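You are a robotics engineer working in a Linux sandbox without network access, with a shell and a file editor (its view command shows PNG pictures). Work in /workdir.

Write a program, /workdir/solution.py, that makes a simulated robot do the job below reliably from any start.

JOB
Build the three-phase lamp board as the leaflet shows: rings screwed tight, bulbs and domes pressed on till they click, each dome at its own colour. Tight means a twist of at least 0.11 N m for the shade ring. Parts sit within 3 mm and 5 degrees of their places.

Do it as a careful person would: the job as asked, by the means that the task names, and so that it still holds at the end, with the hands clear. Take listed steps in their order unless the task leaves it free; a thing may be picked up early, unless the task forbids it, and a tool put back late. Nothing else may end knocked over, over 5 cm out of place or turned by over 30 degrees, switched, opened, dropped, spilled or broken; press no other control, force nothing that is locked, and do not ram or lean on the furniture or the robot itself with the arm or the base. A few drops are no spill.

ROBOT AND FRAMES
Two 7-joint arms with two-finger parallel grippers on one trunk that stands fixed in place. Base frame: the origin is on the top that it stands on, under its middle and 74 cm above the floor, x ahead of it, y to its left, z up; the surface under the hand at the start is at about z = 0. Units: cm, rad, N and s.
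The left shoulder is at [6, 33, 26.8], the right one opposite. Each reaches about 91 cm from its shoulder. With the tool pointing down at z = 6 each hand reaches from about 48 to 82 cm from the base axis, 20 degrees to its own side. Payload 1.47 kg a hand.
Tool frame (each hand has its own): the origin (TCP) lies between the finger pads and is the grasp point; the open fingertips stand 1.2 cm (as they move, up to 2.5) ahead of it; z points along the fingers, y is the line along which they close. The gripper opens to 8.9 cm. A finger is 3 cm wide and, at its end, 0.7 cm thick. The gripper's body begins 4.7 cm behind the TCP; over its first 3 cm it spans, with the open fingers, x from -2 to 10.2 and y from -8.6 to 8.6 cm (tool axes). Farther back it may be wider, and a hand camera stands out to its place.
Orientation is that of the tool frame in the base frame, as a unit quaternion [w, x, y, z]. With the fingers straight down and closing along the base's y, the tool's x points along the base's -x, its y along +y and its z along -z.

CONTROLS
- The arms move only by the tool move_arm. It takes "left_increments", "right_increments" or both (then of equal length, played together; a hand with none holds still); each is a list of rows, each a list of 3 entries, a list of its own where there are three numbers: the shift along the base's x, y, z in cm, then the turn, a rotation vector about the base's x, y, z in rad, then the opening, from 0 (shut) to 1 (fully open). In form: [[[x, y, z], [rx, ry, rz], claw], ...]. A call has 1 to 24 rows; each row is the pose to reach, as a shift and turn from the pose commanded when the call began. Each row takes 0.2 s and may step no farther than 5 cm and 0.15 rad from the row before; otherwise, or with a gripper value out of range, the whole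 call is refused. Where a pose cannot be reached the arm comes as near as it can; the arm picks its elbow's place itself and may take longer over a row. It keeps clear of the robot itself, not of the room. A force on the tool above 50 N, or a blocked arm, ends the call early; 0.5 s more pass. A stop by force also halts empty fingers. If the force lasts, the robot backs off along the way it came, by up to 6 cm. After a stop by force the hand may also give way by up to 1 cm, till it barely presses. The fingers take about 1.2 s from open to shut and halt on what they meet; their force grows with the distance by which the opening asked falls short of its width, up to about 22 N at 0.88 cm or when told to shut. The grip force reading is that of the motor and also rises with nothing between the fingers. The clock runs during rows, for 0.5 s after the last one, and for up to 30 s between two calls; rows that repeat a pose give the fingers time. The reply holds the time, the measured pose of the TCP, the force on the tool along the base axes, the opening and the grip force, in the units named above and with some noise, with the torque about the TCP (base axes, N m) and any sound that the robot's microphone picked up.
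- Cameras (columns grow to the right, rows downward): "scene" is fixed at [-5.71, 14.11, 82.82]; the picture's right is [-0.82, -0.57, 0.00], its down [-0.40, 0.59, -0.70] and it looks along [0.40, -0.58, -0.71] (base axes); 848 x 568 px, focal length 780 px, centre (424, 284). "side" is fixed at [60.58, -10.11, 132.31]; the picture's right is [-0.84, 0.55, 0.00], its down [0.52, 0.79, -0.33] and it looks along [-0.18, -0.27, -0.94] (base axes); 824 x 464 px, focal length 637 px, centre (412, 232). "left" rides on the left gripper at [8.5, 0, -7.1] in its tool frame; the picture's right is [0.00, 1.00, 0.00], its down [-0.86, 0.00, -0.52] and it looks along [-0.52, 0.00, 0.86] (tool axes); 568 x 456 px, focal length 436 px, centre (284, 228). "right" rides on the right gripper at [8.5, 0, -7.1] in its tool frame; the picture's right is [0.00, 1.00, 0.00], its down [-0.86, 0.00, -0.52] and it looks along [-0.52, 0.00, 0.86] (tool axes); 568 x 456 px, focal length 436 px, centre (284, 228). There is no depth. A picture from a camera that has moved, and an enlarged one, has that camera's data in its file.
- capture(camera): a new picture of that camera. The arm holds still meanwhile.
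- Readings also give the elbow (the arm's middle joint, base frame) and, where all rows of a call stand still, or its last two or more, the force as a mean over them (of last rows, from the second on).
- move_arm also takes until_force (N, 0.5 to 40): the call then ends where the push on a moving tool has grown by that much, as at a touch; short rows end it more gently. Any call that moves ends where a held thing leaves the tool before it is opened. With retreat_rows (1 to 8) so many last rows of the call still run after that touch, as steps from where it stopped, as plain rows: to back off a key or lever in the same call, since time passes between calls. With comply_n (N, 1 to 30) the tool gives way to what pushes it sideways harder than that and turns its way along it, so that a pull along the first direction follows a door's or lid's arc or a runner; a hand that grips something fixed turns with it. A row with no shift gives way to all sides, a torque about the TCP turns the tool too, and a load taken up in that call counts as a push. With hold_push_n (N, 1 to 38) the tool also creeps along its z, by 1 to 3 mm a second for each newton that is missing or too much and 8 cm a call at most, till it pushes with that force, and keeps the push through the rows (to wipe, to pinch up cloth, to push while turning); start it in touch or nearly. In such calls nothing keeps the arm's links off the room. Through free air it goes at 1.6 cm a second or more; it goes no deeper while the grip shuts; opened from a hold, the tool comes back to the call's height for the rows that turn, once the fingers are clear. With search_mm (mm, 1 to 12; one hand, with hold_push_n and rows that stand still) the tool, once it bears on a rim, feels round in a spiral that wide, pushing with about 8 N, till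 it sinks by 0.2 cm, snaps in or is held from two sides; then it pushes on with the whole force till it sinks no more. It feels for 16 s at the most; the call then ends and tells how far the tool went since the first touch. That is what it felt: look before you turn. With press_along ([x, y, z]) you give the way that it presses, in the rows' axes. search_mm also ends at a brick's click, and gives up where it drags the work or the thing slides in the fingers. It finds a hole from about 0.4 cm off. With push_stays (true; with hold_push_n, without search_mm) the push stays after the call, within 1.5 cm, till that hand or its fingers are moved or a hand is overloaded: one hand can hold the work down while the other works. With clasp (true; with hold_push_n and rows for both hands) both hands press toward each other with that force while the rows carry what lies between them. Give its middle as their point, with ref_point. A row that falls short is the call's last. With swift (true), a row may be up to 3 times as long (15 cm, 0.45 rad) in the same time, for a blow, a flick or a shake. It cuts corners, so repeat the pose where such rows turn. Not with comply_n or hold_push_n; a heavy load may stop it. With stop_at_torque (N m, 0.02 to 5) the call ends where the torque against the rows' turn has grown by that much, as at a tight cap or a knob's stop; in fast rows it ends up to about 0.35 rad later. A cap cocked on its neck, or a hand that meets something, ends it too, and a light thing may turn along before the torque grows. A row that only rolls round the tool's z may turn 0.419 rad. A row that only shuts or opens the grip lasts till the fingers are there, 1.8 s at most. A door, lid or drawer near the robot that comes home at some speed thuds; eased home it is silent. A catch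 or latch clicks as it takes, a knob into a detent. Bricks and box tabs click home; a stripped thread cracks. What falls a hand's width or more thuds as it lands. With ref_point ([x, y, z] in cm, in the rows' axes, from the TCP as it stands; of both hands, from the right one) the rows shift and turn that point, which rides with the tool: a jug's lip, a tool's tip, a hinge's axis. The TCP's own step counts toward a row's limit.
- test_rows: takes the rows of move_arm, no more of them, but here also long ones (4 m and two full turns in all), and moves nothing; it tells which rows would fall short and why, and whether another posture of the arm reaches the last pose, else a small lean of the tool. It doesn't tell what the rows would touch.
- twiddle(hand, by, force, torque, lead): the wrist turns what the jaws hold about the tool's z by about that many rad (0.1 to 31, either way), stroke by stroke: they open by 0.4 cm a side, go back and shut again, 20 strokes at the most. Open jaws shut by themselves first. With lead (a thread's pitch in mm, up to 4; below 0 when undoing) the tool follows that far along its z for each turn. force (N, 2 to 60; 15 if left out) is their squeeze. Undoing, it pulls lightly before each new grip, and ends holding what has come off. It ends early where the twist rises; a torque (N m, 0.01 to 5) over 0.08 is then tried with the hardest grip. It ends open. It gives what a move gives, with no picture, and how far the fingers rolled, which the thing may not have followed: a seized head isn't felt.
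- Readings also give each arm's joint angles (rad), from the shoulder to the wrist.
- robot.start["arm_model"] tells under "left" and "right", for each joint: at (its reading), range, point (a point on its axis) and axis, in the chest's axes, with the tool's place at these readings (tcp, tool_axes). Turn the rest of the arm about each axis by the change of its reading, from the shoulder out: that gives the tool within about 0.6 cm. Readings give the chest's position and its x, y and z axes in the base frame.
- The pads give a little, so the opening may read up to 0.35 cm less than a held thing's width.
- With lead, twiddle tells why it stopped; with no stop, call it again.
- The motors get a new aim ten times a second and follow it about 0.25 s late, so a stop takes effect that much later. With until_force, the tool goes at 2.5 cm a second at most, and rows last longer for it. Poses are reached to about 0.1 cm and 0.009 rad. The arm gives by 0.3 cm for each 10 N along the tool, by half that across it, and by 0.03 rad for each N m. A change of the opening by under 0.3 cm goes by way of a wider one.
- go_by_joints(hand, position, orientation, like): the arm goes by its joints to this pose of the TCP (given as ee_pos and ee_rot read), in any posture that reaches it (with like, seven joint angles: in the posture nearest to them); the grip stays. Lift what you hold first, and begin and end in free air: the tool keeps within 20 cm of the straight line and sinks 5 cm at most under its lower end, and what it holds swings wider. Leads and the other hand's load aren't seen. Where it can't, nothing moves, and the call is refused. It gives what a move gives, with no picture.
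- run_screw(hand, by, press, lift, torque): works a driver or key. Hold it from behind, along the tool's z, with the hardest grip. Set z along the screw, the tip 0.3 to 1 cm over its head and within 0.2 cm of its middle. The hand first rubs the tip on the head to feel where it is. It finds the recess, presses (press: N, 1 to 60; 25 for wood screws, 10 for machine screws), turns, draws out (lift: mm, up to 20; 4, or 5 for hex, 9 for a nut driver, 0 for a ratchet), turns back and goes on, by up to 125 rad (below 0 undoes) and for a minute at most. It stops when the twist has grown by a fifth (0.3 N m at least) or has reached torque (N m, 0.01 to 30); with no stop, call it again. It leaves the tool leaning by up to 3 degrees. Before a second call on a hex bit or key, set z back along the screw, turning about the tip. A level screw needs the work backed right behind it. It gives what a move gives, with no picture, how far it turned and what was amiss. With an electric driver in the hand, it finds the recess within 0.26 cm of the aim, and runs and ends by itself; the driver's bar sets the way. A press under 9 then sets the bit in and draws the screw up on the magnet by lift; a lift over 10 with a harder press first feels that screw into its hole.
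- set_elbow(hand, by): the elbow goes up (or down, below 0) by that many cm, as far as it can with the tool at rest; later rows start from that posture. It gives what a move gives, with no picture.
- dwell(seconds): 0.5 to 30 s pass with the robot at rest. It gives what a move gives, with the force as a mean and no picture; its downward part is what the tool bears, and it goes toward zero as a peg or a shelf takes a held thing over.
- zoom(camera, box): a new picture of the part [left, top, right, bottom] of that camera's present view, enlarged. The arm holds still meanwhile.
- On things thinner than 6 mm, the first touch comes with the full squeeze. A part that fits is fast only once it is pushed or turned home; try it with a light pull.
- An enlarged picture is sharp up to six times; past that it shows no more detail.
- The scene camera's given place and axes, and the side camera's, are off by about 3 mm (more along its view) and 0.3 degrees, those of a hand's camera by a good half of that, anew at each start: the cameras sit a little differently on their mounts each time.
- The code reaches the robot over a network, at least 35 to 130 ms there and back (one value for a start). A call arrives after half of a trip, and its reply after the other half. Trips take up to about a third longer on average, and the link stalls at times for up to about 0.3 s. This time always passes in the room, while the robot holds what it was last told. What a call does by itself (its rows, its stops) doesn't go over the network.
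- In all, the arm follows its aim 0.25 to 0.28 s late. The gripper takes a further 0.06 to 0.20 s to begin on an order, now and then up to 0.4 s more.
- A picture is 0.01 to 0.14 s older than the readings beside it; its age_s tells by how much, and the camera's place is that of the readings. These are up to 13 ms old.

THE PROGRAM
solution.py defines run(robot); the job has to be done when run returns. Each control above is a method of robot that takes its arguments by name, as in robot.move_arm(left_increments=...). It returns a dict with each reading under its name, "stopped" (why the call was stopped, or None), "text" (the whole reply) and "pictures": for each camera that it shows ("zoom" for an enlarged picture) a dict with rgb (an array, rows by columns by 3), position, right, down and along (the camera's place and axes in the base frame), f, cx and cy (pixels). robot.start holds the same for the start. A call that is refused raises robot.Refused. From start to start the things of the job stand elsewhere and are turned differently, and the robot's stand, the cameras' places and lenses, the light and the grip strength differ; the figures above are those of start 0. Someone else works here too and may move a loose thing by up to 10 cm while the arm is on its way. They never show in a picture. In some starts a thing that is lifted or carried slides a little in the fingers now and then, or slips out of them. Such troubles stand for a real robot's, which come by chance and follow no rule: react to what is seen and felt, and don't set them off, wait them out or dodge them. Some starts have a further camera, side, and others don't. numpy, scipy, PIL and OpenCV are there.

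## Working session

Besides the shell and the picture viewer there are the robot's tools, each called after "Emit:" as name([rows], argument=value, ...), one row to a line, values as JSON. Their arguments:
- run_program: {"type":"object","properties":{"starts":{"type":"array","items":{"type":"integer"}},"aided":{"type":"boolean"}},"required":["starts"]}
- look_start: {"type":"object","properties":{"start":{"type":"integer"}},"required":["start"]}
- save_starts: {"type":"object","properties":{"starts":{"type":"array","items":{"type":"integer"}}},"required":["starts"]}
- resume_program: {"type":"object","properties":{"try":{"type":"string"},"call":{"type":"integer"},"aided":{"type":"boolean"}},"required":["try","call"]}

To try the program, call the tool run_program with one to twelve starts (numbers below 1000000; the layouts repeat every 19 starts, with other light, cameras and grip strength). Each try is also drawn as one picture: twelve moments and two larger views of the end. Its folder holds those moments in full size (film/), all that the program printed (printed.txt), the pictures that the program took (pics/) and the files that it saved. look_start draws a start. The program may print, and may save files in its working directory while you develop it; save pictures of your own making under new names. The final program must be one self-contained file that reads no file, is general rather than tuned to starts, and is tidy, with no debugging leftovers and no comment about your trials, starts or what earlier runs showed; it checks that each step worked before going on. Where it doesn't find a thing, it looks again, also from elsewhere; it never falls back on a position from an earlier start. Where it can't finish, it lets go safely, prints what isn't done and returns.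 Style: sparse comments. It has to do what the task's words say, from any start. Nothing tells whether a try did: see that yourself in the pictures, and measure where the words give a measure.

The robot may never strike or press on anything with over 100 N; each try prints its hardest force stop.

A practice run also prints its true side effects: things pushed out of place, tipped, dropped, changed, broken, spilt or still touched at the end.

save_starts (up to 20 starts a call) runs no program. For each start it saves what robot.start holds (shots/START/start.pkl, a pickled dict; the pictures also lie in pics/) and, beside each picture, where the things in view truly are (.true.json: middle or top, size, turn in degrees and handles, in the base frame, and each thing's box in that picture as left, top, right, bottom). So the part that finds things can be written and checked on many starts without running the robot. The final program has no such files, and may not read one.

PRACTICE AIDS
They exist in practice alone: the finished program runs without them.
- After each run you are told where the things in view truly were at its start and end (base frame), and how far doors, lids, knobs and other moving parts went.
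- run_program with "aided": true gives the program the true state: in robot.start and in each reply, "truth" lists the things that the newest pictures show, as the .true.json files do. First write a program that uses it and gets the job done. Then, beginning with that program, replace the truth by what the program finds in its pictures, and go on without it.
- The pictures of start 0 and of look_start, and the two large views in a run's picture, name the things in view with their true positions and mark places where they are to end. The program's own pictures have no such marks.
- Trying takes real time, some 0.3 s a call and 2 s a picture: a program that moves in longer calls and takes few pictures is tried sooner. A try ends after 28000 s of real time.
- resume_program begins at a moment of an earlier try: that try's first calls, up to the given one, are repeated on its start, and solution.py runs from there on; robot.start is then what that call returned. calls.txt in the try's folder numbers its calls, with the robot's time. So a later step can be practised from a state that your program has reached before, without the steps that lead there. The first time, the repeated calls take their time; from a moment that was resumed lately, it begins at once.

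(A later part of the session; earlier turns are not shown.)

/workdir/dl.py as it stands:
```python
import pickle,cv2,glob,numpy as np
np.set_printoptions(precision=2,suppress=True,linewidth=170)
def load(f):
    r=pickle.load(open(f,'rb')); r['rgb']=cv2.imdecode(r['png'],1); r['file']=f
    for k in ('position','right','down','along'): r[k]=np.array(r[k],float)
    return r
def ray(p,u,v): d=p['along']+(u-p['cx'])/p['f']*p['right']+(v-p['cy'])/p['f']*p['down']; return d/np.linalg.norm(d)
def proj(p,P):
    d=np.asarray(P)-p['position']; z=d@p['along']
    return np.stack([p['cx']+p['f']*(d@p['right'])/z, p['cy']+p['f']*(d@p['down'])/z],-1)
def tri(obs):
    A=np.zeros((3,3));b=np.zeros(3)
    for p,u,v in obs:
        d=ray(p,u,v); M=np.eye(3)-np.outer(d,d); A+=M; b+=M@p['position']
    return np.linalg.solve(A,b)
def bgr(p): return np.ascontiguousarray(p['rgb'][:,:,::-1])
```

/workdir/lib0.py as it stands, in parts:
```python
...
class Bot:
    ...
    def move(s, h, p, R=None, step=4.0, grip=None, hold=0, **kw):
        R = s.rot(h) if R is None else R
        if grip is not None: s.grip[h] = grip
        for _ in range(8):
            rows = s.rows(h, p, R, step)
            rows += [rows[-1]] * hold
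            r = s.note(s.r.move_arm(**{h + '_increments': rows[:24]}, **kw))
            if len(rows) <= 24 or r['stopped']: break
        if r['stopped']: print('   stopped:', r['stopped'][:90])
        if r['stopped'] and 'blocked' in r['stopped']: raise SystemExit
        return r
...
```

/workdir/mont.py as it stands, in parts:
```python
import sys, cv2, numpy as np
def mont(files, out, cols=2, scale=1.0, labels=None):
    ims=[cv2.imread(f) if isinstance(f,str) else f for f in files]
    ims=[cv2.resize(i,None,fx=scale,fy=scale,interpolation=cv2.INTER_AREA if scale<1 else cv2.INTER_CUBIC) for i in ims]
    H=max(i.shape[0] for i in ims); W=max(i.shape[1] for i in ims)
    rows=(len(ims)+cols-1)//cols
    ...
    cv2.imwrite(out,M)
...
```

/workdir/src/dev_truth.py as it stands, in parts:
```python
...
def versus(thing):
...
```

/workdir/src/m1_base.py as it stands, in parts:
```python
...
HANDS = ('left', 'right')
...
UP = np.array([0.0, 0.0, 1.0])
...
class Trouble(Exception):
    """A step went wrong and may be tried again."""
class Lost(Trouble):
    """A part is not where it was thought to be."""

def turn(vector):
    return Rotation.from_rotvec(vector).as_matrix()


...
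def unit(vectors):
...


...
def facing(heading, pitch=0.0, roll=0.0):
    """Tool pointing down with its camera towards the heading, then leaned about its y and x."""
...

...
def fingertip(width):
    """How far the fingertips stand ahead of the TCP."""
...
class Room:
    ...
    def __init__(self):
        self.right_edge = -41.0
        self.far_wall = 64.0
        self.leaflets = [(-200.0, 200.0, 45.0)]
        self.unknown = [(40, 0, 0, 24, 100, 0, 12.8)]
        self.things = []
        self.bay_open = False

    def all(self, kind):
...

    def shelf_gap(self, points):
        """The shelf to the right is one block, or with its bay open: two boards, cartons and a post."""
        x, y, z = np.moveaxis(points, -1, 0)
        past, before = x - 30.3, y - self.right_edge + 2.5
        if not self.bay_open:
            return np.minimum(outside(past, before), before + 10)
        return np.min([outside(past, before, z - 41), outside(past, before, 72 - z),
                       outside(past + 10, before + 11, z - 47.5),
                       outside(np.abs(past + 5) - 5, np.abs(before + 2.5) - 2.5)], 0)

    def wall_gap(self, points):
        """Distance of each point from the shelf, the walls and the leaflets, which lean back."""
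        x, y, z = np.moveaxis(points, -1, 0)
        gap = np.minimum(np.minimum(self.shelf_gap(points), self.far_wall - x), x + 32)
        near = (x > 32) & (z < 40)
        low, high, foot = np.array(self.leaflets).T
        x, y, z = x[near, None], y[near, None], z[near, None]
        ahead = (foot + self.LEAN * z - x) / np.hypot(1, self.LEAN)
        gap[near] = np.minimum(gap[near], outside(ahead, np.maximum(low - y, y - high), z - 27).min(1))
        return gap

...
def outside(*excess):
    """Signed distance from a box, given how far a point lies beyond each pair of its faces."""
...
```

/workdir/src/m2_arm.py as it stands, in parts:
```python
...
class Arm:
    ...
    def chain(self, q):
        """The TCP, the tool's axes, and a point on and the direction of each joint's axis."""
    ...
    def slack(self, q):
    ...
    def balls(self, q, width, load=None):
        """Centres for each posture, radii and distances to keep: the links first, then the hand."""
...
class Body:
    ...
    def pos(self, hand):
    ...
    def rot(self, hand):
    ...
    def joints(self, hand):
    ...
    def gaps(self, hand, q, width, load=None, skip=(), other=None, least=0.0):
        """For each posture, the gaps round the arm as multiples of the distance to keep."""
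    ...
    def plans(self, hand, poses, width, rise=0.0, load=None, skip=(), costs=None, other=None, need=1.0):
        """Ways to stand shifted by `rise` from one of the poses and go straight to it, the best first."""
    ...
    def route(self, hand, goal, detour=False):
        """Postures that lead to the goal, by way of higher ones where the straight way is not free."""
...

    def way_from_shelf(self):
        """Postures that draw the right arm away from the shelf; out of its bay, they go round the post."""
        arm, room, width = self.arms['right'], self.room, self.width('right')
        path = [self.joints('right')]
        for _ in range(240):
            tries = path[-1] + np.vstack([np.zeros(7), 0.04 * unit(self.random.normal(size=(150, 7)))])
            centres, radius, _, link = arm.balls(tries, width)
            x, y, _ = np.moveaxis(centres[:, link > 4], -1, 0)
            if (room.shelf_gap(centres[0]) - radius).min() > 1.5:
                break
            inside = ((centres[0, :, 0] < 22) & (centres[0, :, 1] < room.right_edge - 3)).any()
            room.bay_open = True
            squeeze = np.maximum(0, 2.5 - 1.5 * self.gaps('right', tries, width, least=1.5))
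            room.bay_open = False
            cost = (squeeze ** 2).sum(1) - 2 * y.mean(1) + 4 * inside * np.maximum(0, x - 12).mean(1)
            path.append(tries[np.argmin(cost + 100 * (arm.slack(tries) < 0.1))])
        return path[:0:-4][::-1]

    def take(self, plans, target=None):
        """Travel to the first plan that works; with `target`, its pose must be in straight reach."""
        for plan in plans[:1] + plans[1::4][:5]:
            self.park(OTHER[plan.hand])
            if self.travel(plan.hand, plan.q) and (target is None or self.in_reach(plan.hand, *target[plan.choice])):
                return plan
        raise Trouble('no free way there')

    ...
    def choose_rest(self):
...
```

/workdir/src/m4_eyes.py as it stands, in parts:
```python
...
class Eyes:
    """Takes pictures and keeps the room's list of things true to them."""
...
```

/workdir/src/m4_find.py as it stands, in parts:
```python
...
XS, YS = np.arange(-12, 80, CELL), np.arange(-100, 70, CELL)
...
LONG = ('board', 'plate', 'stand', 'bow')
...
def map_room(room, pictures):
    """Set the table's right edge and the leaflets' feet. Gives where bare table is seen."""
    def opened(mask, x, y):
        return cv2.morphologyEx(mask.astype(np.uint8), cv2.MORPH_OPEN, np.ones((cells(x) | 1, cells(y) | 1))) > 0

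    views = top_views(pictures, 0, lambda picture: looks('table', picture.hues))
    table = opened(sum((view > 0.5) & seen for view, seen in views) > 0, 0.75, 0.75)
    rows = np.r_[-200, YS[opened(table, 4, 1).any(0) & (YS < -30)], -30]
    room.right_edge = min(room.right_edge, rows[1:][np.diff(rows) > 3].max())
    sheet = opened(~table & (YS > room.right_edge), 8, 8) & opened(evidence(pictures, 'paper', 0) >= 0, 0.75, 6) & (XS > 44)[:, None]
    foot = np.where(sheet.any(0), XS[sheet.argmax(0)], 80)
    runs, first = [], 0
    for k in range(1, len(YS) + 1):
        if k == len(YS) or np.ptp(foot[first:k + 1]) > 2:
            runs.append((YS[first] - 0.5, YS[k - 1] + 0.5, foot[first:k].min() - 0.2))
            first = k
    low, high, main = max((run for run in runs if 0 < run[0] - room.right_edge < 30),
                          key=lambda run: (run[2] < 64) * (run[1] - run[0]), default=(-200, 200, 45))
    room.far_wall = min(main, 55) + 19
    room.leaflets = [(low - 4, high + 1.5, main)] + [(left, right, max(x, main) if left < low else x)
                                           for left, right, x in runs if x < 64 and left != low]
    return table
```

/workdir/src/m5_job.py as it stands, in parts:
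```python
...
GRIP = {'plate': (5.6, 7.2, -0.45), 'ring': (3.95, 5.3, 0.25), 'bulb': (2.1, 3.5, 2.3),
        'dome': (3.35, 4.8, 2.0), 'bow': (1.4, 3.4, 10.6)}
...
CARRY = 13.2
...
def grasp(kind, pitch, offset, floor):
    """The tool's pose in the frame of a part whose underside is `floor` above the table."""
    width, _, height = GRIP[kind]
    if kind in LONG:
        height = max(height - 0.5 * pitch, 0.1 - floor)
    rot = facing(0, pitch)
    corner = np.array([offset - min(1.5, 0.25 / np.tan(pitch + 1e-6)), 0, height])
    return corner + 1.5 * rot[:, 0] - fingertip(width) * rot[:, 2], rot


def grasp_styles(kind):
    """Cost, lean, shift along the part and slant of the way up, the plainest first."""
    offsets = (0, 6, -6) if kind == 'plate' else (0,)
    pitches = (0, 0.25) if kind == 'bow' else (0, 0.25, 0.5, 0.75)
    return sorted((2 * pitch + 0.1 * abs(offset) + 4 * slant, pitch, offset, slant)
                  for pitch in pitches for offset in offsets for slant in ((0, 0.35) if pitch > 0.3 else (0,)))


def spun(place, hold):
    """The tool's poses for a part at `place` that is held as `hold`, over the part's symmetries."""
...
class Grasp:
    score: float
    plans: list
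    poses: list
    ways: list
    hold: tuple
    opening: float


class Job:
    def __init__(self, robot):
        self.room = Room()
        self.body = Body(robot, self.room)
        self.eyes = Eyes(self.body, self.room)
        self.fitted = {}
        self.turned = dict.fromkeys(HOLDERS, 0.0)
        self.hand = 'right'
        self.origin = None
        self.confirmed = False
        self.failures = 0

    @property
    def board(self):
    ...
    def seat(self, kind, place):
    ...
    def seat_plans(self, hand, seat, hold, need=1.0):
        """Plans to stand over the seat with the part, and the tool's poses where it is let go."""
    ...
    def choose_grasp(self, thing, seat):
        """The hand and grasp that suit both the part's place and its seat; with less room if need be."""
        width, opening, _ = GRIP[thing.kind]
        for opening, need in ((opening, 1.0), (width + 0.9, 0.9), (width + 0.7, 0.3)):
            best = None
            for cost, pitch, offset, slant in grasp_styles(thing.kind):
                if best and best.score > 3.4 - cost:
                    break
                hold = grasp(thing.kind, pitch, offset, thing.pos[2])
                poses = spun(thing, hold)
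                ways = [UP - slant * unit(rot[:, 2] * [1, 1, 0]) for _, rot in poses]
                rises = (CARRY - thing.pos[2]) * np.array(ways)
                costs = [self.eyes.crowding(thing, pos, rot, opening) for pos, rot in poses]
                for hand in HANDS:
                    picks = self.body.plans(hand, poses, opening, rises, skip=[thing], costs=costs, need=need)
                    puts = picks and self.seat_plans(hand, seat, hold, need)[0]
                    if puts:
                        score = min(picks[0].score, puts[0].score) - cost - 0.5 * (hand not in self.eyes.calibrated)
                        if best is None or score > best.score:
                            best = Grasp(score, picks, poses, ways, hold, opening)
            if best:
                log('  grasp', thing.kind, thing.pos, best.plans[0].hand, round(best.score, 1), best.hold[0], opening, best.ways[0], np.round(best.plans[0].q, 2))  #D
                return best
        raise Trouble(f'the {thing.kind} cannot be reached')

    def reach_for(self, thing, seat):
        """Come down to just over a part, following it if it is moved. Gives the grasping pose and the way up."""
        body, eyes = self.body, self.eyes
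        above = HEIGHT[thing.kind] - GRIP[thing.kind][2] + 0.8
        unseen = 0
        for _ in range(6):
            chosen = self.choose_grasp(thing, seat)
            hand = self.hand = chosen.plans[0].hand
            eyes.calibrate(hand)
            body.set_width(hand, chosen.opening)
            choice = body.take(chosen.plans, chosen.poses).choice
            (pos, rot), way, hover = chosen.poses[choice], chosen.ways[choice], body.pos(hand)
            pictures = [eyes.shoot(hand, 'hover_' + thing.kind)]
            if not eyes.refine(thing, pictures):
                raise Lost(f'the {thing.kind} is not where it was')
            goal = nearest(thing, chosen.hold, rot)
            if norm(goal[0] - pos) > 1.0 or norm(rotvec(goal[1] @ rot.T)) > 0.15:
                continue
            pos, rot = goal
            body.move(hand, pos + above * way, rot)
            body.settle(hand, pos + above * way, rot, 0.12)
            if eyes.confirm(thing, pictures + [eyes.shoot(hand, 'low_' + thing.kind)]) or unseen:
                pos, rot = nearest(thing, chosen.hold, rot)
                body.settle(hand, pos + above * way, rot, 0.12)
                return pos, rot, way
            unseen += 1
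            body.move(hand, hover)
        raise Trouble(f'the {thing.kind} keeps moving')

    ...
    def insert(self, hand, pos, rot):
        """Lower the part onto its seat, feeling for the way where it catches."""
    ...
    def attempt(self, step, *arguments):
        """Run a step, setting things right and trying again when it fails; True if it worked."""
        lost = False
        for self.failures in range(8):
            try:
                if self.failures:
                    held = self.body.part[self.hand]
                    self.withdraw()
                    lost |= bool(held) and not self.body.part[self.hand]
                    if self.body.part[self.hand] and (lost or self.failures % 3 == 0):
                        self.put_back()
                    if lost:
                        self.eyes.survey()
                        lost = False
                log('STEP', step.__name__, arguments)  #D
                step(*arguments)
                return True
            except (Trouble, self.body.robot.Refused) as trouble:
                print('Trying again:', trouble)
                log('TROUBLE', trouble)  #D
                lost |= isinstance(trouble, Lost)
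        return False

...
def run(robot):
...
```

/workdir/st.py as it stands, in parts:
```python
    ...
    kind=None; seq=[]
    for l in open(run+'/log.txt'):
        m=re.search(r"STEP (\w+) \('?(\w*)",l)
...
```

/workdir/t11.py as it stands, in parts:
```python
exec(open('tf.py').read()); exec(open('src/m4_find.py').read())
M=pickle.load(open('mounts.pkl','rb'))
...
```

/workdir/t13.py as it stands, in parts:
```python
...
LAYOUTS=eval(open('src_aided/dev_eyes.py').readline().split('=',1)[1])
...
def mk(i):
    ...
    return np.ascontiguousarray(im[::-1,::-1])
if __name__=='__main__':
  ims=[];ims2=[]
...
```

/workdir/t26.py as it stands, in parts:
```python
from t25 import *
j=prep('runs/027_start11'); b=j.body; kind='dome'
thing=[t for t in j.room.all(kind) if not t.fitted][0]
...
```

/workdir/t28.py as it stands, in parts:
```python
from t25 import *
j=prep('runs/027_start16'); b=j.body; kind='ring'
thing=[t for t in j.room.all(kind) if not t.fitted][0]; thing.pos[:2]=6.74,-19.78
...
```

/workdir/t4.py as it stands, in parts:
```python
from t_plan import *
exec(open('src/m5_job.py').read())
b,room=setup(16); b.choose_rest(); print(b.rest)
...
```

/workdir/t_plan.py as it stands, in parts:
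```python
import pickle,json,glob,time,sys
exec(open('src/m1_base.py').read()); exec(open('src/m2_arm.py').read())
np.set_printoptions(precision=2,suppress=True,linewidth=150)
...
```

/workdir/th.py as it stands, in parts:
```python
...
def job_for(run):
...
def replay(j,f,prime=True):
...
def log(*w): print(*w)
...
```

```bash
cd /workdir && python3 - <<'EOF'
p='src/m1_base.py'; s=open(p).read()
a=s.index('    def shelf_gap'); b=s.index('    def wall_gap')
s=s[:a]+'''    def shelf_gap(self, points):
        """The shelf to the right: what is under and over its open bay, cartons, a post, and a limit to reaching in."""
        x, y, z = np.moveaxis(points, -1, 0)
        past, before = x - 30.3, y - self.right_edge + 2.5
        return np.min([outside(past, before, z - 41), outside(past, before, 72 - z),
                       outside(past + 10, before + 11, z - 47.5),
                       outside(np.abs(past + 5) - 5, np.abs(before + 2.5) - 2.5), before + self.leeway], 0)

'''+s[b:]
s=s.replace("        self.bay_open = False\n","        self.leeway = 10.0\n")
open(p,'w').write(s)
p='src/m2_arm.py'; s=open(p).read()
a=s.index('    def way_from_shelf'); b=s.index('    def take(self')
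s=s[:a]+'''    def way_from_shelf(self):
        """Postures that draw the right hand back if it is past the table's edge; out of the bay, round the post."""
        arm, room, width = self.arms['right'], self.room, self.width('right')
        path = [self.joints('right')]
        x, y, z = self.pos('right')
        if x < 23 and z < 39:
            room.right_edge = min(room.right_edge, y - 2)
        leeway, room.leeway = room.leeway, 100.0
        for _ in range(240):
            tries = path[-1] + np.vstack([np.zeros(7), 0.04 * unit(self.random.normal(size=(150, 7)))])
            centres, _, _, link = arm.balls(tries, width)
            x, y, _ = np.moveaxis(centres[:, link > 4] - [0, room.right_edge, 0], -1, 0)
            if y[0].min() > (-7 if len(path) == 1 else 4):
                break
            inside = ((x[0] < 26) & (y[0] < 0)).any()
            squeeze = np.maximum(0, 2.5 - 1.5 * self.gaps('right', tries, width, least=1.5))
            cost = (squeeze ** 2).sum(1) - 2 * y.mean(1) + 4 * inside * np.maximum(0, x - 12).mean(1)
            path.append(tries[np.argmin(cost + 100 * (arm.slack(tries) < 0.1))])
        room.leeway = leeway
        return path[:0:-4][::-1]

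'''+s[b:]
open(p,'w').write(s)
EOF
cat > t29.py <<'EOF'
from t13 import *
def true_gap(room,b,q,E,X):
    c,rad,keep,link=b.arms['right'].balls(np.array(q),8.89); x,y,z=np.moveaxis(c,-1,0); past=x-X; before=y-E+2.5
    g=np.min([outside(past,before,z-40.8),outside(past,np.abs(before+1)-1,72-z),outside(past,before,74.5-z),outside(past+10,np.abs(before+17.5)-6.25,z-47.2),outside(np.abs(past+2)-2,np.abs(before+2)-2)],0)
    return (g-rad).min(1)
n=0;rows=[]
for i in (map(int,sys.argv[1:]) if sys.argv[1:] else range(99)):
    r,room,b,e=mk(i); r.start['pictures'].pop('side',None); e=Eyes(b,room); map_room(room,e.first_pictures); t0=time.time()
    q0=b.joints('right'); path=b.way_from_shelf()
    if path: b.state['right_joint angles']=path[-1]
    b.choose_rest(); rest=b.route('right',b.rest['right']) or b.route('right',b.rest['right'],True)
    E=LAYOUTS[i%19][1]; X=25 if LAYOUTS[i%19][2][2]<49 else 30
    full=[q0]+path+(rest or []); dense=np.vstack([np.linspace(u,v,12) for u,v in zip(full,full[1:])]) if len(full)>1 else np.array(full)
    g=true_gap(room,b,dense,E,X)
    if path or not rest or g.min()<min(g[0]-0.15,1.0) or sys.argv[1:]:
        print(i,room.right_edge,E,len(path),rest and len(rest),round(time.time()-t0,1),'gap',g[0].round(1),g.min().round(1),g[-1].round(1),'tcp',b.pos('right').round(),path and (b.arms['right'].chain(np.array(path))[0][[len(path)//2,-1]].round().tolist(),path[-1].round(1)))
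EOF
timeout 570 python3 t29.py
```

```text
34 -55.75 -57 29 3 1.6 gap -2.7 -2.7 13.7 tcp [ 22. -82.  45.] ([[10.0, -86.0, 56.0], [1.0, -45.0, 61.0]], array([-2.8, -0.2, -0. ,  1.6,  1.1,  3. ,  2. ]))
55 -45.5 -47 30 2 1.7 gap 0.8 0.6 8.0 tcp [ 32. -77.  40.] ([[29.0, -59.0, 55.0], [6.0, -34.0, 62.0]], array([-2.3, -0.6, -0.5,  1.8,  1.1,  3. ,  1.6]))
72 -41.0 -57 2 2 0.2 gap 8.8 8.8 18.0 tcp [ 41. -45.  31.] ([[46.0, -31.0, 33.0], [46.0, -31.0, 33.0]], array([-0.9, -0.5,  0.8,  2.1,  0.3,  1.4,  2.5]))
75 -45.25 -47 0 None 1.3 gap -1.4 -1.4 -1.4 tcp [ 50. -34.  26.] []
78 -46.5 -47 2 1 0.1 gap -0.8 -0.8 4.4 tcp [ 44. -47.  29.] ([[48.0, -35.0, 31.0], [48.0, -35.0, 31.0]], array([-1. , -0.4,  0.8,  2.1,  0.2,  1.3,  2.6]))
95 -47.0 -77 3 1 0.2 gap 18.4 18.4 33.4 tcp [ 36. -53.  34.] ([[42.0, -44.0, 37.0], [43.0, -36.0, 37.0]], array([-0.8, -0.5,  0.5,  2.1,  0.2,  1.4,  2.4]))
```

```bash
cd /workdir && cat > t30.py <<'EOF'
from t13 import *
i=75
r,room,b,e=mk(i); r.start['pictures'].pop('side',None); e=Eyes(b,room); map_room(room,e.first_pictures)
print(room.right_edge,room.far_wall,np.round(room.leaflets,1).tolist()[:6])
b.choose_rest(); q=b.joints('right'); print(q,b.rest['right'])
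qs=np.linspace(q,b.rest['right'],12); g=b.gaps('right',qs,8.89,least=1.0); c,rad,keep,link=b.arms['right'].balls(qs,8.89); c=c[:,link>0]; link=link[link>0]
for k in range(12):
    j=g[k].argmin(); print(g[k,j].round(2),j,link[j] if j<len(link) else 'own',c[k,j] if j<len(link) else '', (g[k]<1).sum())
EOF
python3 t30.py
```

```text
-45.25 64 [[-204.0, 201.5, 45.0], [-45.5, 0.0, 53.0], [23.0, 34.0, 52.6], [33.2, 70.2, 44.0]]
[ 1.38 -0.46 -1.22  2.05 -0.45  1.29 -2.81] [-1.44 -0.73  0.38  1.36  0.39  2.44 -0.06]
-3.21 18 4 [ 23.04 -52.33  53.76] 8
-1.97 23 5 [ 31.1  -48.03  56.85] 10
-3.62 23 5 [ 26.28 -51.07  59.91] 9
-2.6 23 5 [ 20.86 -52.6   62.88] 9
-4.11 26 6 [ 26.14 -49.41  69.05] 30
-5.71 68 7 [ 28.15 -50.84  59.83] 35
-6.13 69 7 [ 22.96 -49.58  67.8 ] 40
-5.27 50 7 [ 21.27 -48.89  70.79] 33
-3.51 47 7 [ 21.81 -49.72  63.39] 24
0.13 47 7 [ 19.28 -45.88  64.29] 2
4.35 47 7 [ 18.44 -41.67  64.46] 0
5.14 0 1 [  5.02 -33.12  18.79] 0
```

View /workdir/shots/75/pics/000_scene.png

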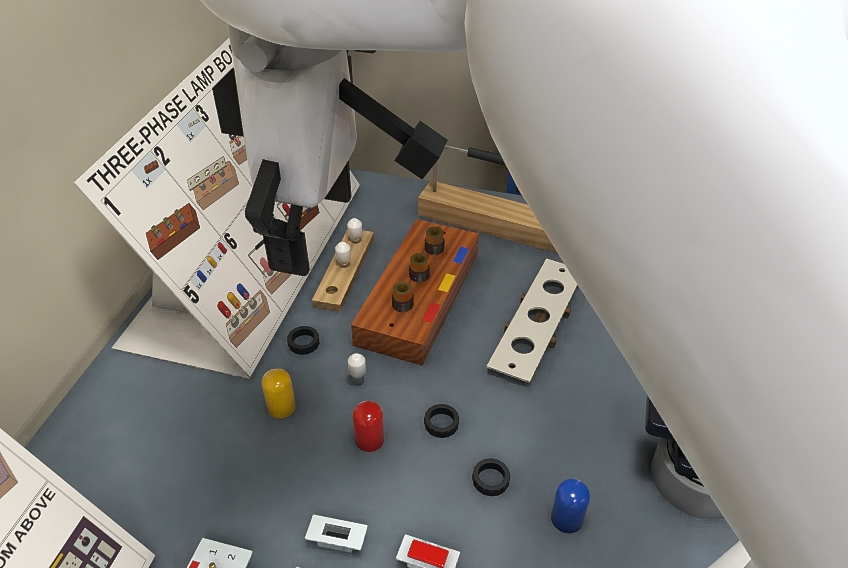

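```bash
cd /workdir && python3 - <<'EOF'
p='src/m2_arm.py'; s=open(p).read()
a=s.index('    def way_from_shelf'); b=s.index('    def take(self')
s=s[:a]+'''    def way_from_shelf(self):
        """Postures that draw the right arm back if it is close to the shelf; out of the bay, round the post."""
        arm, room, width = self.arms['right'], self.room, self.width('right')
        path = [self.joints('right')]
        x, y, z = self.pos('right')
        if x < 23 and z < 39:
            room.right_edge = min(room.right_edge, y - 2)
        leeway, room.leeway = room.leeway, 100.0
        for _ in range(240):
            tries = path[-1] + np.vstack([np.zeros(7), 0.04 * unit(self.random.normal(size=(150, 7)))])
            centres, radius, _, link = arm.balls(tries, width)
            x, y, _ = np.moveaxis(centres[:, link > 4] - [0, room.right_edge, 0], -1, 0)
            gap = (room.shelf_gap(centres[0]) - radius).min()
            if min(y[0].min() - 2, gap - 1.5) > (0 if len(path) > 1 else -2.5):
                break
            inside = ((x[0] < 26) & (y[0] < -4)).any()
            squeeze = np.maximum(0, 2.5 - 1.5 * self.gaps('right', tries, width, least=1.5))
            cost = (squeeze ** 2).sum(1) + (2 * np.maximum(0, 12 - y) + 4 * inside * np.maximum(0, x - 12)).mean(1)
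            path.append(tries[np.argmin(cost + 100 * (arm.slack(tries) < 0.1))])
        room.leeway = leeway
        return path[:0:-4][::-1]

'''+s[b:]
open(p,'w').write(s)
p='src/m4_find.py'; s=open(p).read()
s=s.replace("if 0 < run[0] - room.right_edge < 30","if -2 < run[0] - room.right_edge < 30")
open(p,'w').write(s)
EOF
timeout 570 python3 t29.py
```

```text
4 -55.75 -57 1 1 0.1 gap 3.1 3.1 13.7 tcp [ 36. -52.  36.] ([[38.0, -47.0, 38.0], [38.0, -47.0, 38.0]], array([-0.9, -0.5,  0.4,  2. ,  0.2,  1.5,  2.4]))
5 -41.5 -42 4 2 0.3 gap 0.7 0.2 3.1 tcp [ 41. -21.  29.] ([[44.0, -24.0, 36.0], [46.0, -24.0, 38.0]], array([ 0.6, -0.5, -0.3,  2.1, -0.1,  1.2, -2.6]))
7 -46.75 -47 1 1 0.1 gap 1.9 1.9 4.4 tcp [ 42. -41.  34.] ([[42.0, -38.0, 34.0], [42.0, -38.0, 34.0]], array([-1. , -0.5,  0.7,  2.1,  0.3,  1.5,  2.6]))
14 -41.75 -42 4 2 0.3 gap -0.8 -0.8 5.0 tcp [ 40. -23.  30.] ([[43.0, -25.0, 34.0], [44.0, -24.0, 36.0]], array([ 0.6, -0.5, -0.3,  2.1, -0.2,  1.3, -2.7]))
15 -56.75 -57 1 1 0.1 gap 3.9 3.9 13.7 tcp [ 36. -51.  33.] ([[38.0, -47.0, 34.0], [38.0, -47.0, 34.0]], array([-0.9, -0.5,  0.4,  2.1,  0.2,  1.5,  2.4]))
18 -46.25 -47 3 2 0.2 gap 2.2 2.2 4.4 tcp [ 44. -33.  26.] ([[43.0, -32.0, 28.0], [42.0, -31.0, 30.0]], array([ 0.9, -0.6, -0.6,  2.3, -0.4,  1.3, -2.7]))
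19 -73.02 -77 2 1 0.1 gap 0.0 0.0 33.4 tcp [ 19. -71.  36.] ([[21.0, -63.0, 34.0], [21.0, -63.0, 34.0]], array([-1.1, -0.3,  0. ,  2. ,  0. ,  1.6,  1.9]))
22 -46.75 -47 2 1 0.1 gap -0.1 -0.1 4.4 tcp [ 44. -47.  29.] ([[48.0, -36.0, 30.0], [48.0, -36.0, 30.0]], array([-1. , -0.4,  0.8,  2.1,  0.3,  1.3,  2.6]))
23 -56.0 -57 1 1 0.1 gap 3.6 3.6 13.7 tcp [ 38. -51.  30.] ([[40.0, -46.0, 30.0], [40.0, -46.0, 30.0]], array([-1. , -0.4,  0.5,  2.2,  0.2,  1.4,  2.4]))
24 -41.5 -42 4 2 0.3 gap 0.4 0.3 3.1 tcp [ 40. -22.  28.] ([[41.0, -25.0, 32.0], [42.0, -24.0, 33.0]], array([ 0.6, -0.5, -0.3,  2.2, -0.1,  1.3, -2.6]))
25 -41.25 -42 4 2 0.3 gap -1.0 -1.0 5.0 tcp [ 42. -25.  31.] ([[43.0, -25.0, 36.0], [45.0, -24.0, 38.0]], array([ 0.6, -0.4, -0.3,  2.1, -0.1,  1.3, -2.7]))
26 -46.75 -47 3 2 0.2 gap 2.2 1.8 4.4 tcp [ 44. -32.  26.] ([[43.0, -33.0, 28.0], [43.0, -32.0, 30.0]], array([ 0.9, -0.6, -0.6,  2.3, -0.4,  1.3, -2.7]))
28 -50.5 -52 1 1 0.1 gap 3.7 3.7 8.9 tcp [ 45. -46.  26.] ([[47.0, -40.0, 27.0], [47.0, -40.0, 27.0]], array([-1.1, -0.3,  0.8,  2.1,  0.2,  1.2,  2.6]))
29 -47.0 -47 2 1 0.1 gap 0.9 0.9 4.4 tcp [ 38. -26.  33.] ([[40.0, -30.0, 35.0], [40.0, -30.0, 35.0]], array([ 0.9, -0.7, -0.6,  2.2, -0.3,  1.5, -2.5]))
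31 -41.0 -47 7 2 0.4 gap 1.9 1.9 8.0 tcp [ 40. -23.  29.] ([[41.0, -26.0, 31.0], [46.0, -24.0, 38.0]], array([ 0.5, -0.4, -0.2,  2.1, -0.2,  1.2, -2.5]))
32 -41.75 -42 2 2 0.2 gap -1.8 -1.8 5.0 tcp [ 42. -20.  30.] ([[38.0, -13.0, 26.0], [38.0, -13.0, 26.0]], array([ 0.9, -0.3, -0.3,  2.2, -0.2,  1.3, -2.6]))
34 -55.75 -57 29 4 1.5 gap -2.7 -2.7 13.7 tcp [ 22. -82.  45.] ([[11.0, -86.0, 56.0], [1.0, -45.0, 61.0]], array([-2.7, -0.2,  0. ,  1.6,  1.1,  3. ,  2. ]))
36 -46.5 -47 1 1 0.1 gap 2.1 2.1 4.4 tcp [ 47. -44.  32.] ([[49.0, -37.0, 33.0], [49.0, -37.0, 33.0]], array([-1. , -0.3,  0.8,  1.9,  0.2,  1.3,  2.7]))
43 -42.75 -42 3 2 0.2 gap 0.5 0.1 3.1 tcp [ 41. -22.  27.] ([[42.0, -26.0, 32.0], [41.0, -26.0, 31.0]], array([ 0.7, -0.5, -0.4,  2.3, -0.2,  1.3, -2.6]))
46 -46.75 -47 2 1 0.1 gap 1.7 1.7 4.4 tcp [ 39. -26.  30.] ([[40.0, -30.0, 32.0], [40.0, -30.0, 32.0]], array([ 0.9, -0.6, -0.6,  2.2, -0.4,  1.4, -2.5]))
50 -46.5 -47 2 2 0.2 gap 2.1 2.1 4.4 tcp [ 39. -25.  28.] ([[43.0, -30.0, 34.0], [43.0, -30.0, 34.0]], array([ 0.9, -0.6, -0.6,  2.2, -0.4,  1.3, -2.5]))
52 -41.5 -42 4 2 0.3 gap -2.0 -2.0 5.0 tcp [ 41. -21.  27.] ([[42.0, -25.0, 32.0], [44.0, -24.0, 34.0]], array([ 0.6, -0.5, -0.3,  2.2, -0.1,  1.2, -2.6]))
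53 -56.0 -57 1 1 0.1 gap 2.7 2.7 13.7 tcp [ 40. -52.  35.] ([[42.0, -47.0, 36.0], [42.0, -47.0, 36.0]], array([-1.1, -0.4,  0.6,  2. ,  0.2,  1.5,  2.4]))
55 -45.5 -47 30 3 1.4 gap 0.8 0.7 8.0 tcp [ 32. -77.  40.] ([[30.0, -59.0, 54.0], [4.0, -35.0, 62.0]], array([-2.3, -0.5, -0.5,  1.8,  1.1,  3. ,  1.5]))
62 -41.5 -42 2 2 0.4 gap 1.4 1.4 3.1 tcp [ 42. -20.  28.] ([[38.0, -13.0, 23.0], [38.0, -13.0, 23.0]], array([ 1. , -0.2, -0.4,  2.3, -0.2,  1.2, -2.6]))
69 -46.75 -47 2 2 0.2 gap 2.5 2.5 4.4 tcp [ 40. -24.  30.] ([[43.0, -29.0, 36.0], [43.0, -29.0, 36.0]], array([ 0.9, -0.7, -0.6,  2.2, -0.3,  1.4, -2.5]))
72 -41.0 -57 2 2 0.2 gap 8.8 8.8 18.0 tcp [ 41. -45.  31.] ([[46.0, -33.0, 33.0], [46.0, -33.0, 33.0]], array([-1. , -0.5,  0.8,  2.1,  0.3,  1.4,  2.5]))
75 -45.25 -47 8 2 0.5 gap -1.4 -1.4 8.0 tcp [ 50. -34.  26.] ([[51.0, -36.0, 33.0], [50.0, -27.0, 47.0]], array([ 0.9, -0.6, -0.5,  2. , -0.3,  1.2, -2.8]))
78 -46.5 -47 2 1 0.1 gap -0.8 -0.8 4.4 tcp [ 44. -47.  29.] ([[47.0, -37.0, 31.0], [47.0, -37.0, 31.0]], array([-1. , -0.4,  0.8,  2.1,  0.2,  1.3,  2.6]))
80 -56.0 -57 1 1 0.1 gap 3.6 3.6 13.7 tcp [ 39. -51.  35.] ([[41.0, -46.0, 36.0], [41.0, -46.0, 36.0]], array([-1. , -0.4,  0.5,  2. ,  0.2,  1.5,  2.4]))
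84 -46.75 -47 1 1 0.1 gap 2.3 2.3 4.4 tcp [ 50. -44.  29.] ([[53.0, -37.0, 31.0], [53.0, -37.0, 31.0]], array([-0.8, -0.1,  0.7,  1.9,  0.1,  1.2,  2.8]))
86 -46.5 -47 5 2 0.3 gap 1.3 1.3 4.4 tcp [ 47. -35.  28.] ([[48.0, -35.0, 33.0], [48.0, -31.0, 41.0]], array([ 0.9, -0.6, -0.6,  2. , -0.4,  1.3, -2.8]))
88 -46.0 -47 1 2 0.1 gap 4.1 3.5 8.0 tcp [ 49. -41.  32.] ([[50.0, -37.0, 33.0], [50.0, -37.0, 33.0]], array([-1.1, -0.3,  0.9,  1.9,  0.2,  1.4,  2.8]))
90 -41.5 -42 3 2 0.2 gap -0.5 -0.5 5.0 tcp [ 40. -23.  29.] ([[42.0, -25.0, 33.0], [42.0, -24.0, 33.0]], array([ 0.6, -0.5, -0.3,  2.2, -0.1,  1.3, -2.6]))
95 -47.0 -77 3 1 0.2 gap 18.4 18.4 33.4 tcp [ 36. -53.  34.] ([[42.0, -45.0, 37.0], [44.0, -38.0, 38.0]], array([-0.8, -0.5,  0.5,  2. ,  0.2,  1.4,  2.4]))
98 -46.25 -47 2 1 0.1 gap 0.3 0.3 4.4 tcp [ 44. -46.  30.] ([[48.0, -36.0, 31.0], [48.0, -36.0, 31.0]], array([-1.1, -0.4,  0.9,  2. ,  0.3,  1.3,  2.6]))
```

```bash
cd /workdir && python3 - <<'EOF'
p='src/m5_job.py'; s=open(p).read()
s=s.replace('''    offsets = (0, 6, -6) if kind == 'plate' else (0,)
    pitches = (0, 0.25) if kind == 'bow' else (0, 0.25, 0.5, 0.75)
    return sorted((2 * pitch + 0.1 * abs(offset) + 4 * slant, pitch, offset, slant)
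                  for pitch in pitches for offset in offsets for slant in ((0, 0.35) if pitch > 0.3 else (0,)))
''','''    offsets = (0, 6, -6) if kind == 'plate' else (0,)
    pitches = (0, 0.25) if kind == 'bow' else (0, 0.25, 0.5, 0.75)
    styles = [(2 * pitch + 0.1 * abs(offset) + 4 * slant, pitch, offset, slant)
              for pitch in pitches for offset in offsets for slant in ((0, 0.35) if pitch > 0.3 else (0,))]
    return sorted(styles + [(1.2, 0, offset, 0) for offset in (0.8, -0.8) if kind not in LONG])
''')
s=s.replace('''    hold: tuple
    opening: float

''','''    hold: tuple
    opening: float
    style: tuple

''')
s=s.replace('''            for cost, pitch, offset, slant in grasp_styles(thing.kind):
                if best and best.score > 3.4 - cost:
                    break
''','''            for cost, pitch, offset, slant in grasp_styles(thing.kind):
                if best and best.score > 3.4 - cost:
                    break
''')
s=s.replace('''                for hand in HANDS:
                    picks = self.body.plans(hand, poses, opening, rises, skip=[thing], costs=costs, need=need)
                    puts = picks and self.seat_plans(hand, seat, hold, need)[0]
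''','''                for hand in HANDS:
                    style = (hand, pitch, offset, slant, need)
                    if style in self.barred:
                        continue
                    picks = self.body.plans(hand, poses, opening, rises, skip=[thing], costs=costs, need=need)
                    puts = picks and self.seat_plans(hand, seat, hold, need)[0]
''')
s=s.replace("best = Grasp(score, picks, poses, ways, hold, opening)","best = Grasp(score, picks, poses, ways, hold, opening, style)")
s=s.replace('''            choice = body.take(chosen.plans, chosen.poses).choice
            (pos''','''            try:
                choice = body.take(chosen.plans, chosen.poses).choice
            except NoWay:
                self.barred.add(chosen.style)
                log('  NoWay', chosen.style)  #D
                continue
            (pos''')
s=s.replace("        for _ in range(6):\n            chosen = self.choose_grasp","        for _ in range(8):\n            chosen = self.choose_grasp")
s=s.replace("raise Trouble(f'the {thing.kind} keeps moving')","raise Trouble(f'the hand does not get to the {thing.kind}')")
s=s.replace("        self.failures = 0\n","        self.failures = 0\n        self.barred = set()\n")
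s=s.replace("        lost = False\n        for self.failures","        lost = False\n        self.barred.clear()\n        for self.failures")
s=s.replace("        raise Trouble(f'the {thing.kind} cannot be reached')","        self.barred.clear()\n        raise Lost(f'the {thing.kind} cannot be reached')")
open(p,'w').write(s)
p='src/m1_base.py'; s=open(p).read()
s=s.replace('''def turn(vector):''','''class NoWay(Trouble):
    """The arm cannot get to a place."""


def turn(vector):''')
open(p,'w').write(s)
p='src/m2_arm.py'; s=open(p).read()
s=s.replace("raise Trouble('no free way there')","raise NoWay('no free way there')")
open(p,'w').write(s)
EOF
cat > t25.py <<'EOF'
from th import *
def prep(run,k=-1):
    j=job_for(run); f=sorted(glob.glob(run+'/d*.pkl'))[k]; replay(j,f)
    l=[x for x in open(run+'/log.txt') if '  room ' in x][-1].split('room ')[1].split(' ',2)
    j.room.right_edge,j.room.far_wall,j.room.leaflets=float(l[0]),float(l[1]),eval(l[2]); j.room.unknown=[]
    j.body.choose_rest(); j.eyes.bare=np.ones((len(XS),len(YS)),bool); j.eyes.calibrated=set(HANDS)
    return j
if __name__=='__main__':
  for run,kind,place in (('runs/027_start11','dome',6.),('runs/027_start16','ring',6.)):
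    j=prep(run); b=j.body
    thing=[t for t in j.room.all(kind) if not t.fitted][0]; seat=j.seat(kind,place); print(versus(thing))
    for opening,need in ((GRIP[kind][1],1),(GRIP[kind][0]+.7,.3)):
      for cost,pitch,offset,slant in grasp_styles(kind):
        hold=grasp(kind,pitch,offset,0); poses=spun(thing,hold)
        ways=[UP-slant*unit(rot[:,2]*[1,1,0]) for _,rot in poses]
        print(need,pitch,offset,slant,[(h,len(b.plans(h,poses,opening,CARRY*np.array(ways),skip=[thing],need=need)),len(j.seat_plans(h,seat,hold,need)[0])) for h in HANDS])
EOF
python3 t25.py; grep -n -B3 -A3 "dome" runs/027_start11/log.txt | grep -E "stock|TROUBLE" | head; ls runs/027_start11 | tail -8
```

```text
bluedome [ 9.13 -0.99  0.  ] yaw 0.0 tilt 0.0 | err [-0.07  0.01 -0.05] yaw 41.0 tilt 0
1 0 0 0 [('left', 0, 76), ('right', 0, 42)]
1 0.25 0 0 [('left', 0, 93), ('right', 0, 49)]
1 0.5 0 0 [('left', 0, 55), ('right', 0, 52)]
1 0 -0.8 0 [('left', 0, 76), ('right', 0, 43)]
1 0 0.8 0 [('left', 0, 78), ('right', 0, 43)]
1 0.75 0 0 [('left', 0, 19), ('right', 0, 28)]
1 0.5 0 0.35 [('left', 0, 55), ('right', 0, 52)]
1 0.75 0 0.35 [('left', 0, 19), ('right', 0, 28)]
0.3 0 0 0 [('left', 0, 100), ('right', 0, 71)]
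0.3 0.25 0 0 [('left', 0, 119), ('right', 0, 65)]
0.3 0.5 0 0 [('left', 0, 58), ('right', 0, 56)]
0.3 0 -0.8 0 [('left', 0, 100), ('right', 0, 69)]
0.3 0 0.8 0 [('left', 6, 100), ('right', 6, 70)]
0.3 0.75 0 0 [('left', 0, 19), ('right', 0, 39)]
0.3 0.5 0 0.35 [('left', 0, 58), ('right', 0, 56)]
0.3 0.75 0 0.35 [('left', 0, 19), ('right', 0, 39)]
ring [  4.74 -10.83   0.  ] yaw 0.0 tilt 0.0 | err [-1.96  8.97  0.  ] yaw -125.0 tilt 0 BIGERR
1 0 0 0 [('left', 0, 136), ('right', 0, 46)]
1 0.25 0 0 [('left', 4, 104), ('right', 0, 52)]
1 0.5 0 0 [('left', 6, 93), ('right', 0, 43)]
1 0 -0.8 0 [('left', 0, 136), ('right', 0, 45)]
1 0 0.8 0 [('left', 0, 136), ('right', 0, 46)]
1 0.75 0 0 [('left', 9, 77), ('right', 2, 36)]
1 0.5 0 0.35 [('left', 6, 93), ('right', 1, 43)]
1 0.75 0 0.35 [('left', 12, 77), ('right', 4, 36)]
0.3 0 0 0 [('left', 0, 136), ('right', 0, 69)]
0.3 0.25 0 0 [('left', 30, 125), ('right', 3, 59)]
0.3 0.5 0 0 [('left', 6, 103), ('right', 0, 52)]
0.3 0 -0.8 0 [('left', 0, 136), ('right', 0, 68)]
0.3 0 0.8 0 [('left', 0, 136), ('right', 0, 69)]
0.3 0.75 0 0 [('left', 11, 84), ('right', 3, 45)]
0.3 0.5 0 0.35 [('left', 6, 103), ('right', 1, 52)]
0.3 0.75 0 0.35 [('left', 12, 84), ('right', 5, 45)]
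6-[27 46s]   stock plate [ 20.56 -15.44   1.2 ] yaw 84.8 tilt 0.0 | err [-0.04  0.06  0.  ] yaw -95.0 tilt 0
7-[27 46s]   stock stand [ 30.95 -38.     0.  ] yaw 177.8 tilt 0.0 | err [0.05 0.1  0.  ] yaw -2.0 tilt 0
8:[27 46s]   stock reddome [26.42  6.13  0.  ] yaw 0.0 tilt 0.0 | err [-0.08  0.03 -0.05] yaw 120.0 tilt 0
9:[27 46s]   stock yellowdome [48.29 11.28  0.  ] yaw 0.0 tilt 0.0 | err [ 0.09  0.08 -0.05] yaw 82.0 tilt 0
10:[27 46s]   stock bluedome [ 9.13 -0.99  0.  ] yaw 0.0 tilt 0.0 | err [-0.07  0.01 -0.05] yaw 41.0 tilt 0
11-[27 46s]   stock bulb [ 41.03 -28.72   0.  ] yaw 0.0 tilt 0.0 | err [0.03 0.08 0.03] yaw 8.0 tilt 0
12-[27 46s]   stock bulb [29.41 -4.77  0.  ] yaw 0.0 tilt 0.0 | err [0.01 0.03 0.03] yaw -156.0 tilt 0
13-[27 46s]   stock bulb [ 42.8  -17.61   0.4 ] yaw 0.0 tilt 0.0 | err [0.   0.09 0.02] yaw -92.0 tilt 0
264:[506 822s] TROUBLE the dome cannot be reached
266:[506 822s] TROUBLE the dome cannot be reached
d067_entry_dome.pkl
d068_done_dome.pkl
film
film.png
log.txt
pics
printed.txt
solution.py
```

```bash
cd /workdir && cat > t31.py <<'EOF'
import json,glob,numpy as np
np.set_printoptions(precision=1,suppress=True,linewidth=200)
def things(i):
    T={}
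    for f in glob.glob(f'shots/{i}/pics/*.true.json'):
        d=json.load(open(f)); d=d if isinstance(d,list) else d['things']
        for t in d: T[(t['name'],tuple(t['centre']))]=t
    return list(T.values())
for i in (11,30,49,68,87):
    print(i,[(t['name'][:6],t['centre']) for t in things(i) if 'dome' in t['name'] or 'lamp board'==t['name']])
# parts close to the robot
for i in range(99):
    c=[(t['name'],t['centre']) for t in things(i) if any(k in t['name'] for k in('dome','ring','bulb','front plate')) and t['centre'][0]<14 and 'block' not in t['name']]
    if c: print(i,i%19,c)
EOF
python3 t31.py | cut -c1-260
```

```text
11 [('lamp b', [31.4, -19.5, 3.5]), ('red la', [26.5, 6.1, 2.9]), ('yellow', [48.2, 11.2, 2.9]), ('blue l', [9.2, -1.0, 2.9])]
30 [('lamp b', [31.4, -19.5, 3.5]), ('red la', [26.5, 6.0, 2.9]), ('yellow', [48.2, 11.2, 2.9]), ('blue l', [9.2, -1.0, 2.9])]
49 [('lamp b', [31.4, -19.5, 3.5]), ('red la', [26.5, 6.0, 2.9]), ('yellow', [48.2, 11.2, 2.9]), ('blue l', [9.2, -1.0, 2.9])]
68 [('lamp b', [31.4, -19.5, 3.5]), ('red la', [26.5, 6.0, 2.9]), ('yellow', [48.2, 11.2, 2.9]), ('blue l', [9.2, -1.0, 2.9])]
87 [('lamp b', [31.4, -19.5, 3.5]), ('red la', [26.5, 6.1, 2.9]), ('yellow', [48.2, 11.2, 2.9]), ('blue l', [9.2, -1.0, 2.9])]
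2 2 [('shade ring', [10.7, -4.8, 0.6])]
3 3 [('shade ring', [12.5, -7.6, 0.6])]
6 6 [('shade ring', [12.8, 6.0, 0.6]), ('blue lamp dome', [8.1, 15.3, 2.9])]
7 7 [('blue lamp dome', [9.7, -1.3, 2.9])]
8 8 [('blue lamp dome', [13.1, 5.6, 2.9])]
11 11 [('blue lamp dome', [9.2, -1.0, 2.9])]
13 13 [('shade ring', [11.1, 2.6, 0.6]), ('blue lamp dome', [10.7, 9.7, 2.9])]
15 15 [('shade ring', [7.0, -17.3, 0.6])]
16 16 [('shade ring', [4.7, -10.9, 0.6]), ('blue lamp dome', [9.0, 8.9, 2.9])]
18 18 [('blue lamp dome', [13.2, 8.6, 2.9])]
21 2 [('shade ring', [10.7, -4.8, 0.6])]
22 3 [('shade ring', [12.5, -7.6, 0.6])]
25 6 [('shade ring', [12.8, 6.0, 0.6]), ('blue lamp dome', [8.1, 15.3, 2.9])]
26 7 [('blue lamp dome', [9.7, -1.3, 2.9])]
27 8 [('blue lamp dome', [13.1, 5.6, 2.9])]
30 11 [('blue lamp dome', [9.2, -1.0, 2.9])]
32 13 [('shade ring', [11.1, 2.6, 0.6]), ('blue lamp dome', [10.7, 9.7, 2.9])]
34 15 [('shade ring', [7.0, -17.3, 0.6])]
35 16 [('shade ring', [4.7, -10.9, 0.6]), ('blue lamp dome', [9.0, 8.9, 2.9])]
37 18 [('blue lamp dome', [13.2, 8.6, 2.9])]
40 2 [('shade ring', [10.7, -4.8, 0.6])]
41 3 [('shade ring', [12.5, -7.6, 0.6])]
44 6 [('shade ring', [12.8, 6.0, 0.6]), ('blue lamp dome', [8.1, 15.3, 2.9])]
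45 7 [('blue lamp dome', [9.7, -1.3, 2.9])]
46 8 [('blue lamp dome', [13.1, 5.6, 2.9])]
49 11 [('blue lamp dome', [9.2, -1.0, 2.9])]
51 13 [('shade ring', [11.1, 2.6, 0.6]), ('blue lamp dome', [10.7, 9.7, 2.9])]
53 15 [('shade ring', [7.0, -17.3, 0.6])]
54 16 [('shade ring', [4.7, -10.9, 0.6]), ('blue lamp dome', [9.0, 8.9, 2.9])]
56 18 [('blue lamp dome', [13.2, 8.6, 2.9])]
59 2 [('shade ring', [10.7, -4.7, 0.6])]
60 3 [('shade ring', [12.5, -7.6, 0.6])]
63 6 [('shade ring', [12.8, 6.0, 0.6]), ('blue lamp dome', [8.0, 15.3, 2.9])]
64 7 [('blue lamp dome', [9.7, -1.3, 2.9])]
65 8 [('blue lamp dome', [13.1, 5.6, 2.9])]
68 11 [('blue lamp dome', [9.2, -1.0, 2.9])]
70 13 [('shade ring', [11.1, 2.6, 0.6]), ('blue lamp dome', [10.7, 9.7, 2.9])]
72 15 [('shade ring', [7.0, -17.3, 0.6])]
73 16 [('shade ring', [4.7, -10.9, 0.6]), ('blue lamp dome', [9.0, 8.9, 2.9])]
75 18 [('blue lamp dome', [13.2, 8.6, 2.9])]
78 2 [('shade ring', [10.7, -4.8, 0.6])]
79 3 [('shade ring', [12.5, -7.6, 0.6])]
82 6 [('shade ring', [12.8, 6.0, 0.6]), ('blue lamp dome', [8.0, 15.3, 2.9])]
83 7 [('blue lamp dome', [9.7, -1.3, 2.9])]
84 8 [('blue lamp dome', [13.1, 5.6, 2.9])]
87 11 [('blue lamp dome', [9.2, -1.0, 2.9])]
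89 13 [('shade ring', [11.1, 2.6, 0.6]), ('blue lamp dome', [10.7, 9.7, 2.9])]
91 15 [('shade ring', [7.0, -17.3, 0.6])]
92 16 [('shade ring', [4.7, -10.9, 0.6]), ('blue lamp dome', [9.0, 8.9, 2.9])]
94 18 [('blue lamp dome', [13.2, 8.6, 2.9])]
97 2 [('shade ring', [10.7, -4.8, 0.6])]
98 3 [('shade ring', [12.5, -7.6, 0.6])]
```

```bash
cd /workdir && python3 - <<'EOF'
p='src/m5_job.py'; s=open(p).read()
s=s.replace('''    if kind in LONG:
        height = max(height - 0.5 * pitch, 0.1 - floor)
    rot = facing(0, pitch)
    corner = np.array([offset - min(1.5, 0.25 / np.tan(pitch + 1e-6)), 0, height])
    return corner + 1.5 * rot[:, 0] - fingertip(width) * rot[:, 2], rot
''','''    if kind in LONG:
        height = max(height - 0.5 * pitch, 0.1 - floor)
    rot, side = facing(0, pitch), np.copysign(1, pitch)
    corner = np.array([offset - side * min(1.5, 0.25 / np.tan(abs(pitch) + 1e-6)), 0, height])
    return corner + 1.5 * side * rot[:, 0] - fingertip(width) * rot[:, 2], rot
''')
s=s.replace('''    return sorted(styles + [(1.2, 0, offset, 0) for offset in (0.8, -0.8) if kind not in LONG])
''','''    if kind not in LONG:
        styles += [(1.2, 0, 0.8, 0), (1.2, 0, -0.8, 0), (1.1, -0.2, 0, 0), (1.6, -0.2, 0.6, 0)]
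    return sorted(styles)
''')
open(p,'w').write(s)
EOF
python3 t25.py | grep -E -- "-0.2|dome|ring"; python3 - <<'EOF'
import sys; sys.path.insert(0,'/workdir')
import os; os.chdir('/workdir')
from tf import *
ims=[]
for f in sorted(glob.glob('runs/027_start11/d*_view.pkl'))[:4]+sorted(glob.glob('runs/027_start11/d*_view.pkl'))[-2:]:
    d=load(f); ims.append(np.ascontiguousarray(d['rgb'][:,:,::-1]))
mont(ims,'v/a.png',3,0.8)
EOF
```

```text
bluedome [ 9.13 -0.99  0.  ] yaw 0.0 tilt 0.0 | err [-0.07  0.01 -0.05] yaw 41.0 tilt 0
1 -0.2 0 0 [('left', 0, 98), ('right', 0, 51)]
1 -0.2 0.6 0 [('left', 12, 98), ('right', 9, 50)]
0.3 -0.2 0 0 [('left', 6, 123), ('right', 6, 72)]
0.3 -0.2 0.6 0 [('left', 18, 112), ('right', 17, 64)]
ring [  4.74 -10.83   0.  ] yaw 0.0 tilt 0.0 | err [-1.96  8.97  0.  ] yaw -125.0 tilt 0 BIGERR
1 -0.2 0 0 [('left', 0, 123), ('right', 0, 59)]
1 -0.2 0.6 0 [('left', 3, 105), ('right', 0, 54)]
0.3 -0.2 0 0 [('left', 13, 130), ('right', 0, 65)]
0.3 -0.2 0.6 0 [('left', 11, 130), ('right', 0, 65)]
```

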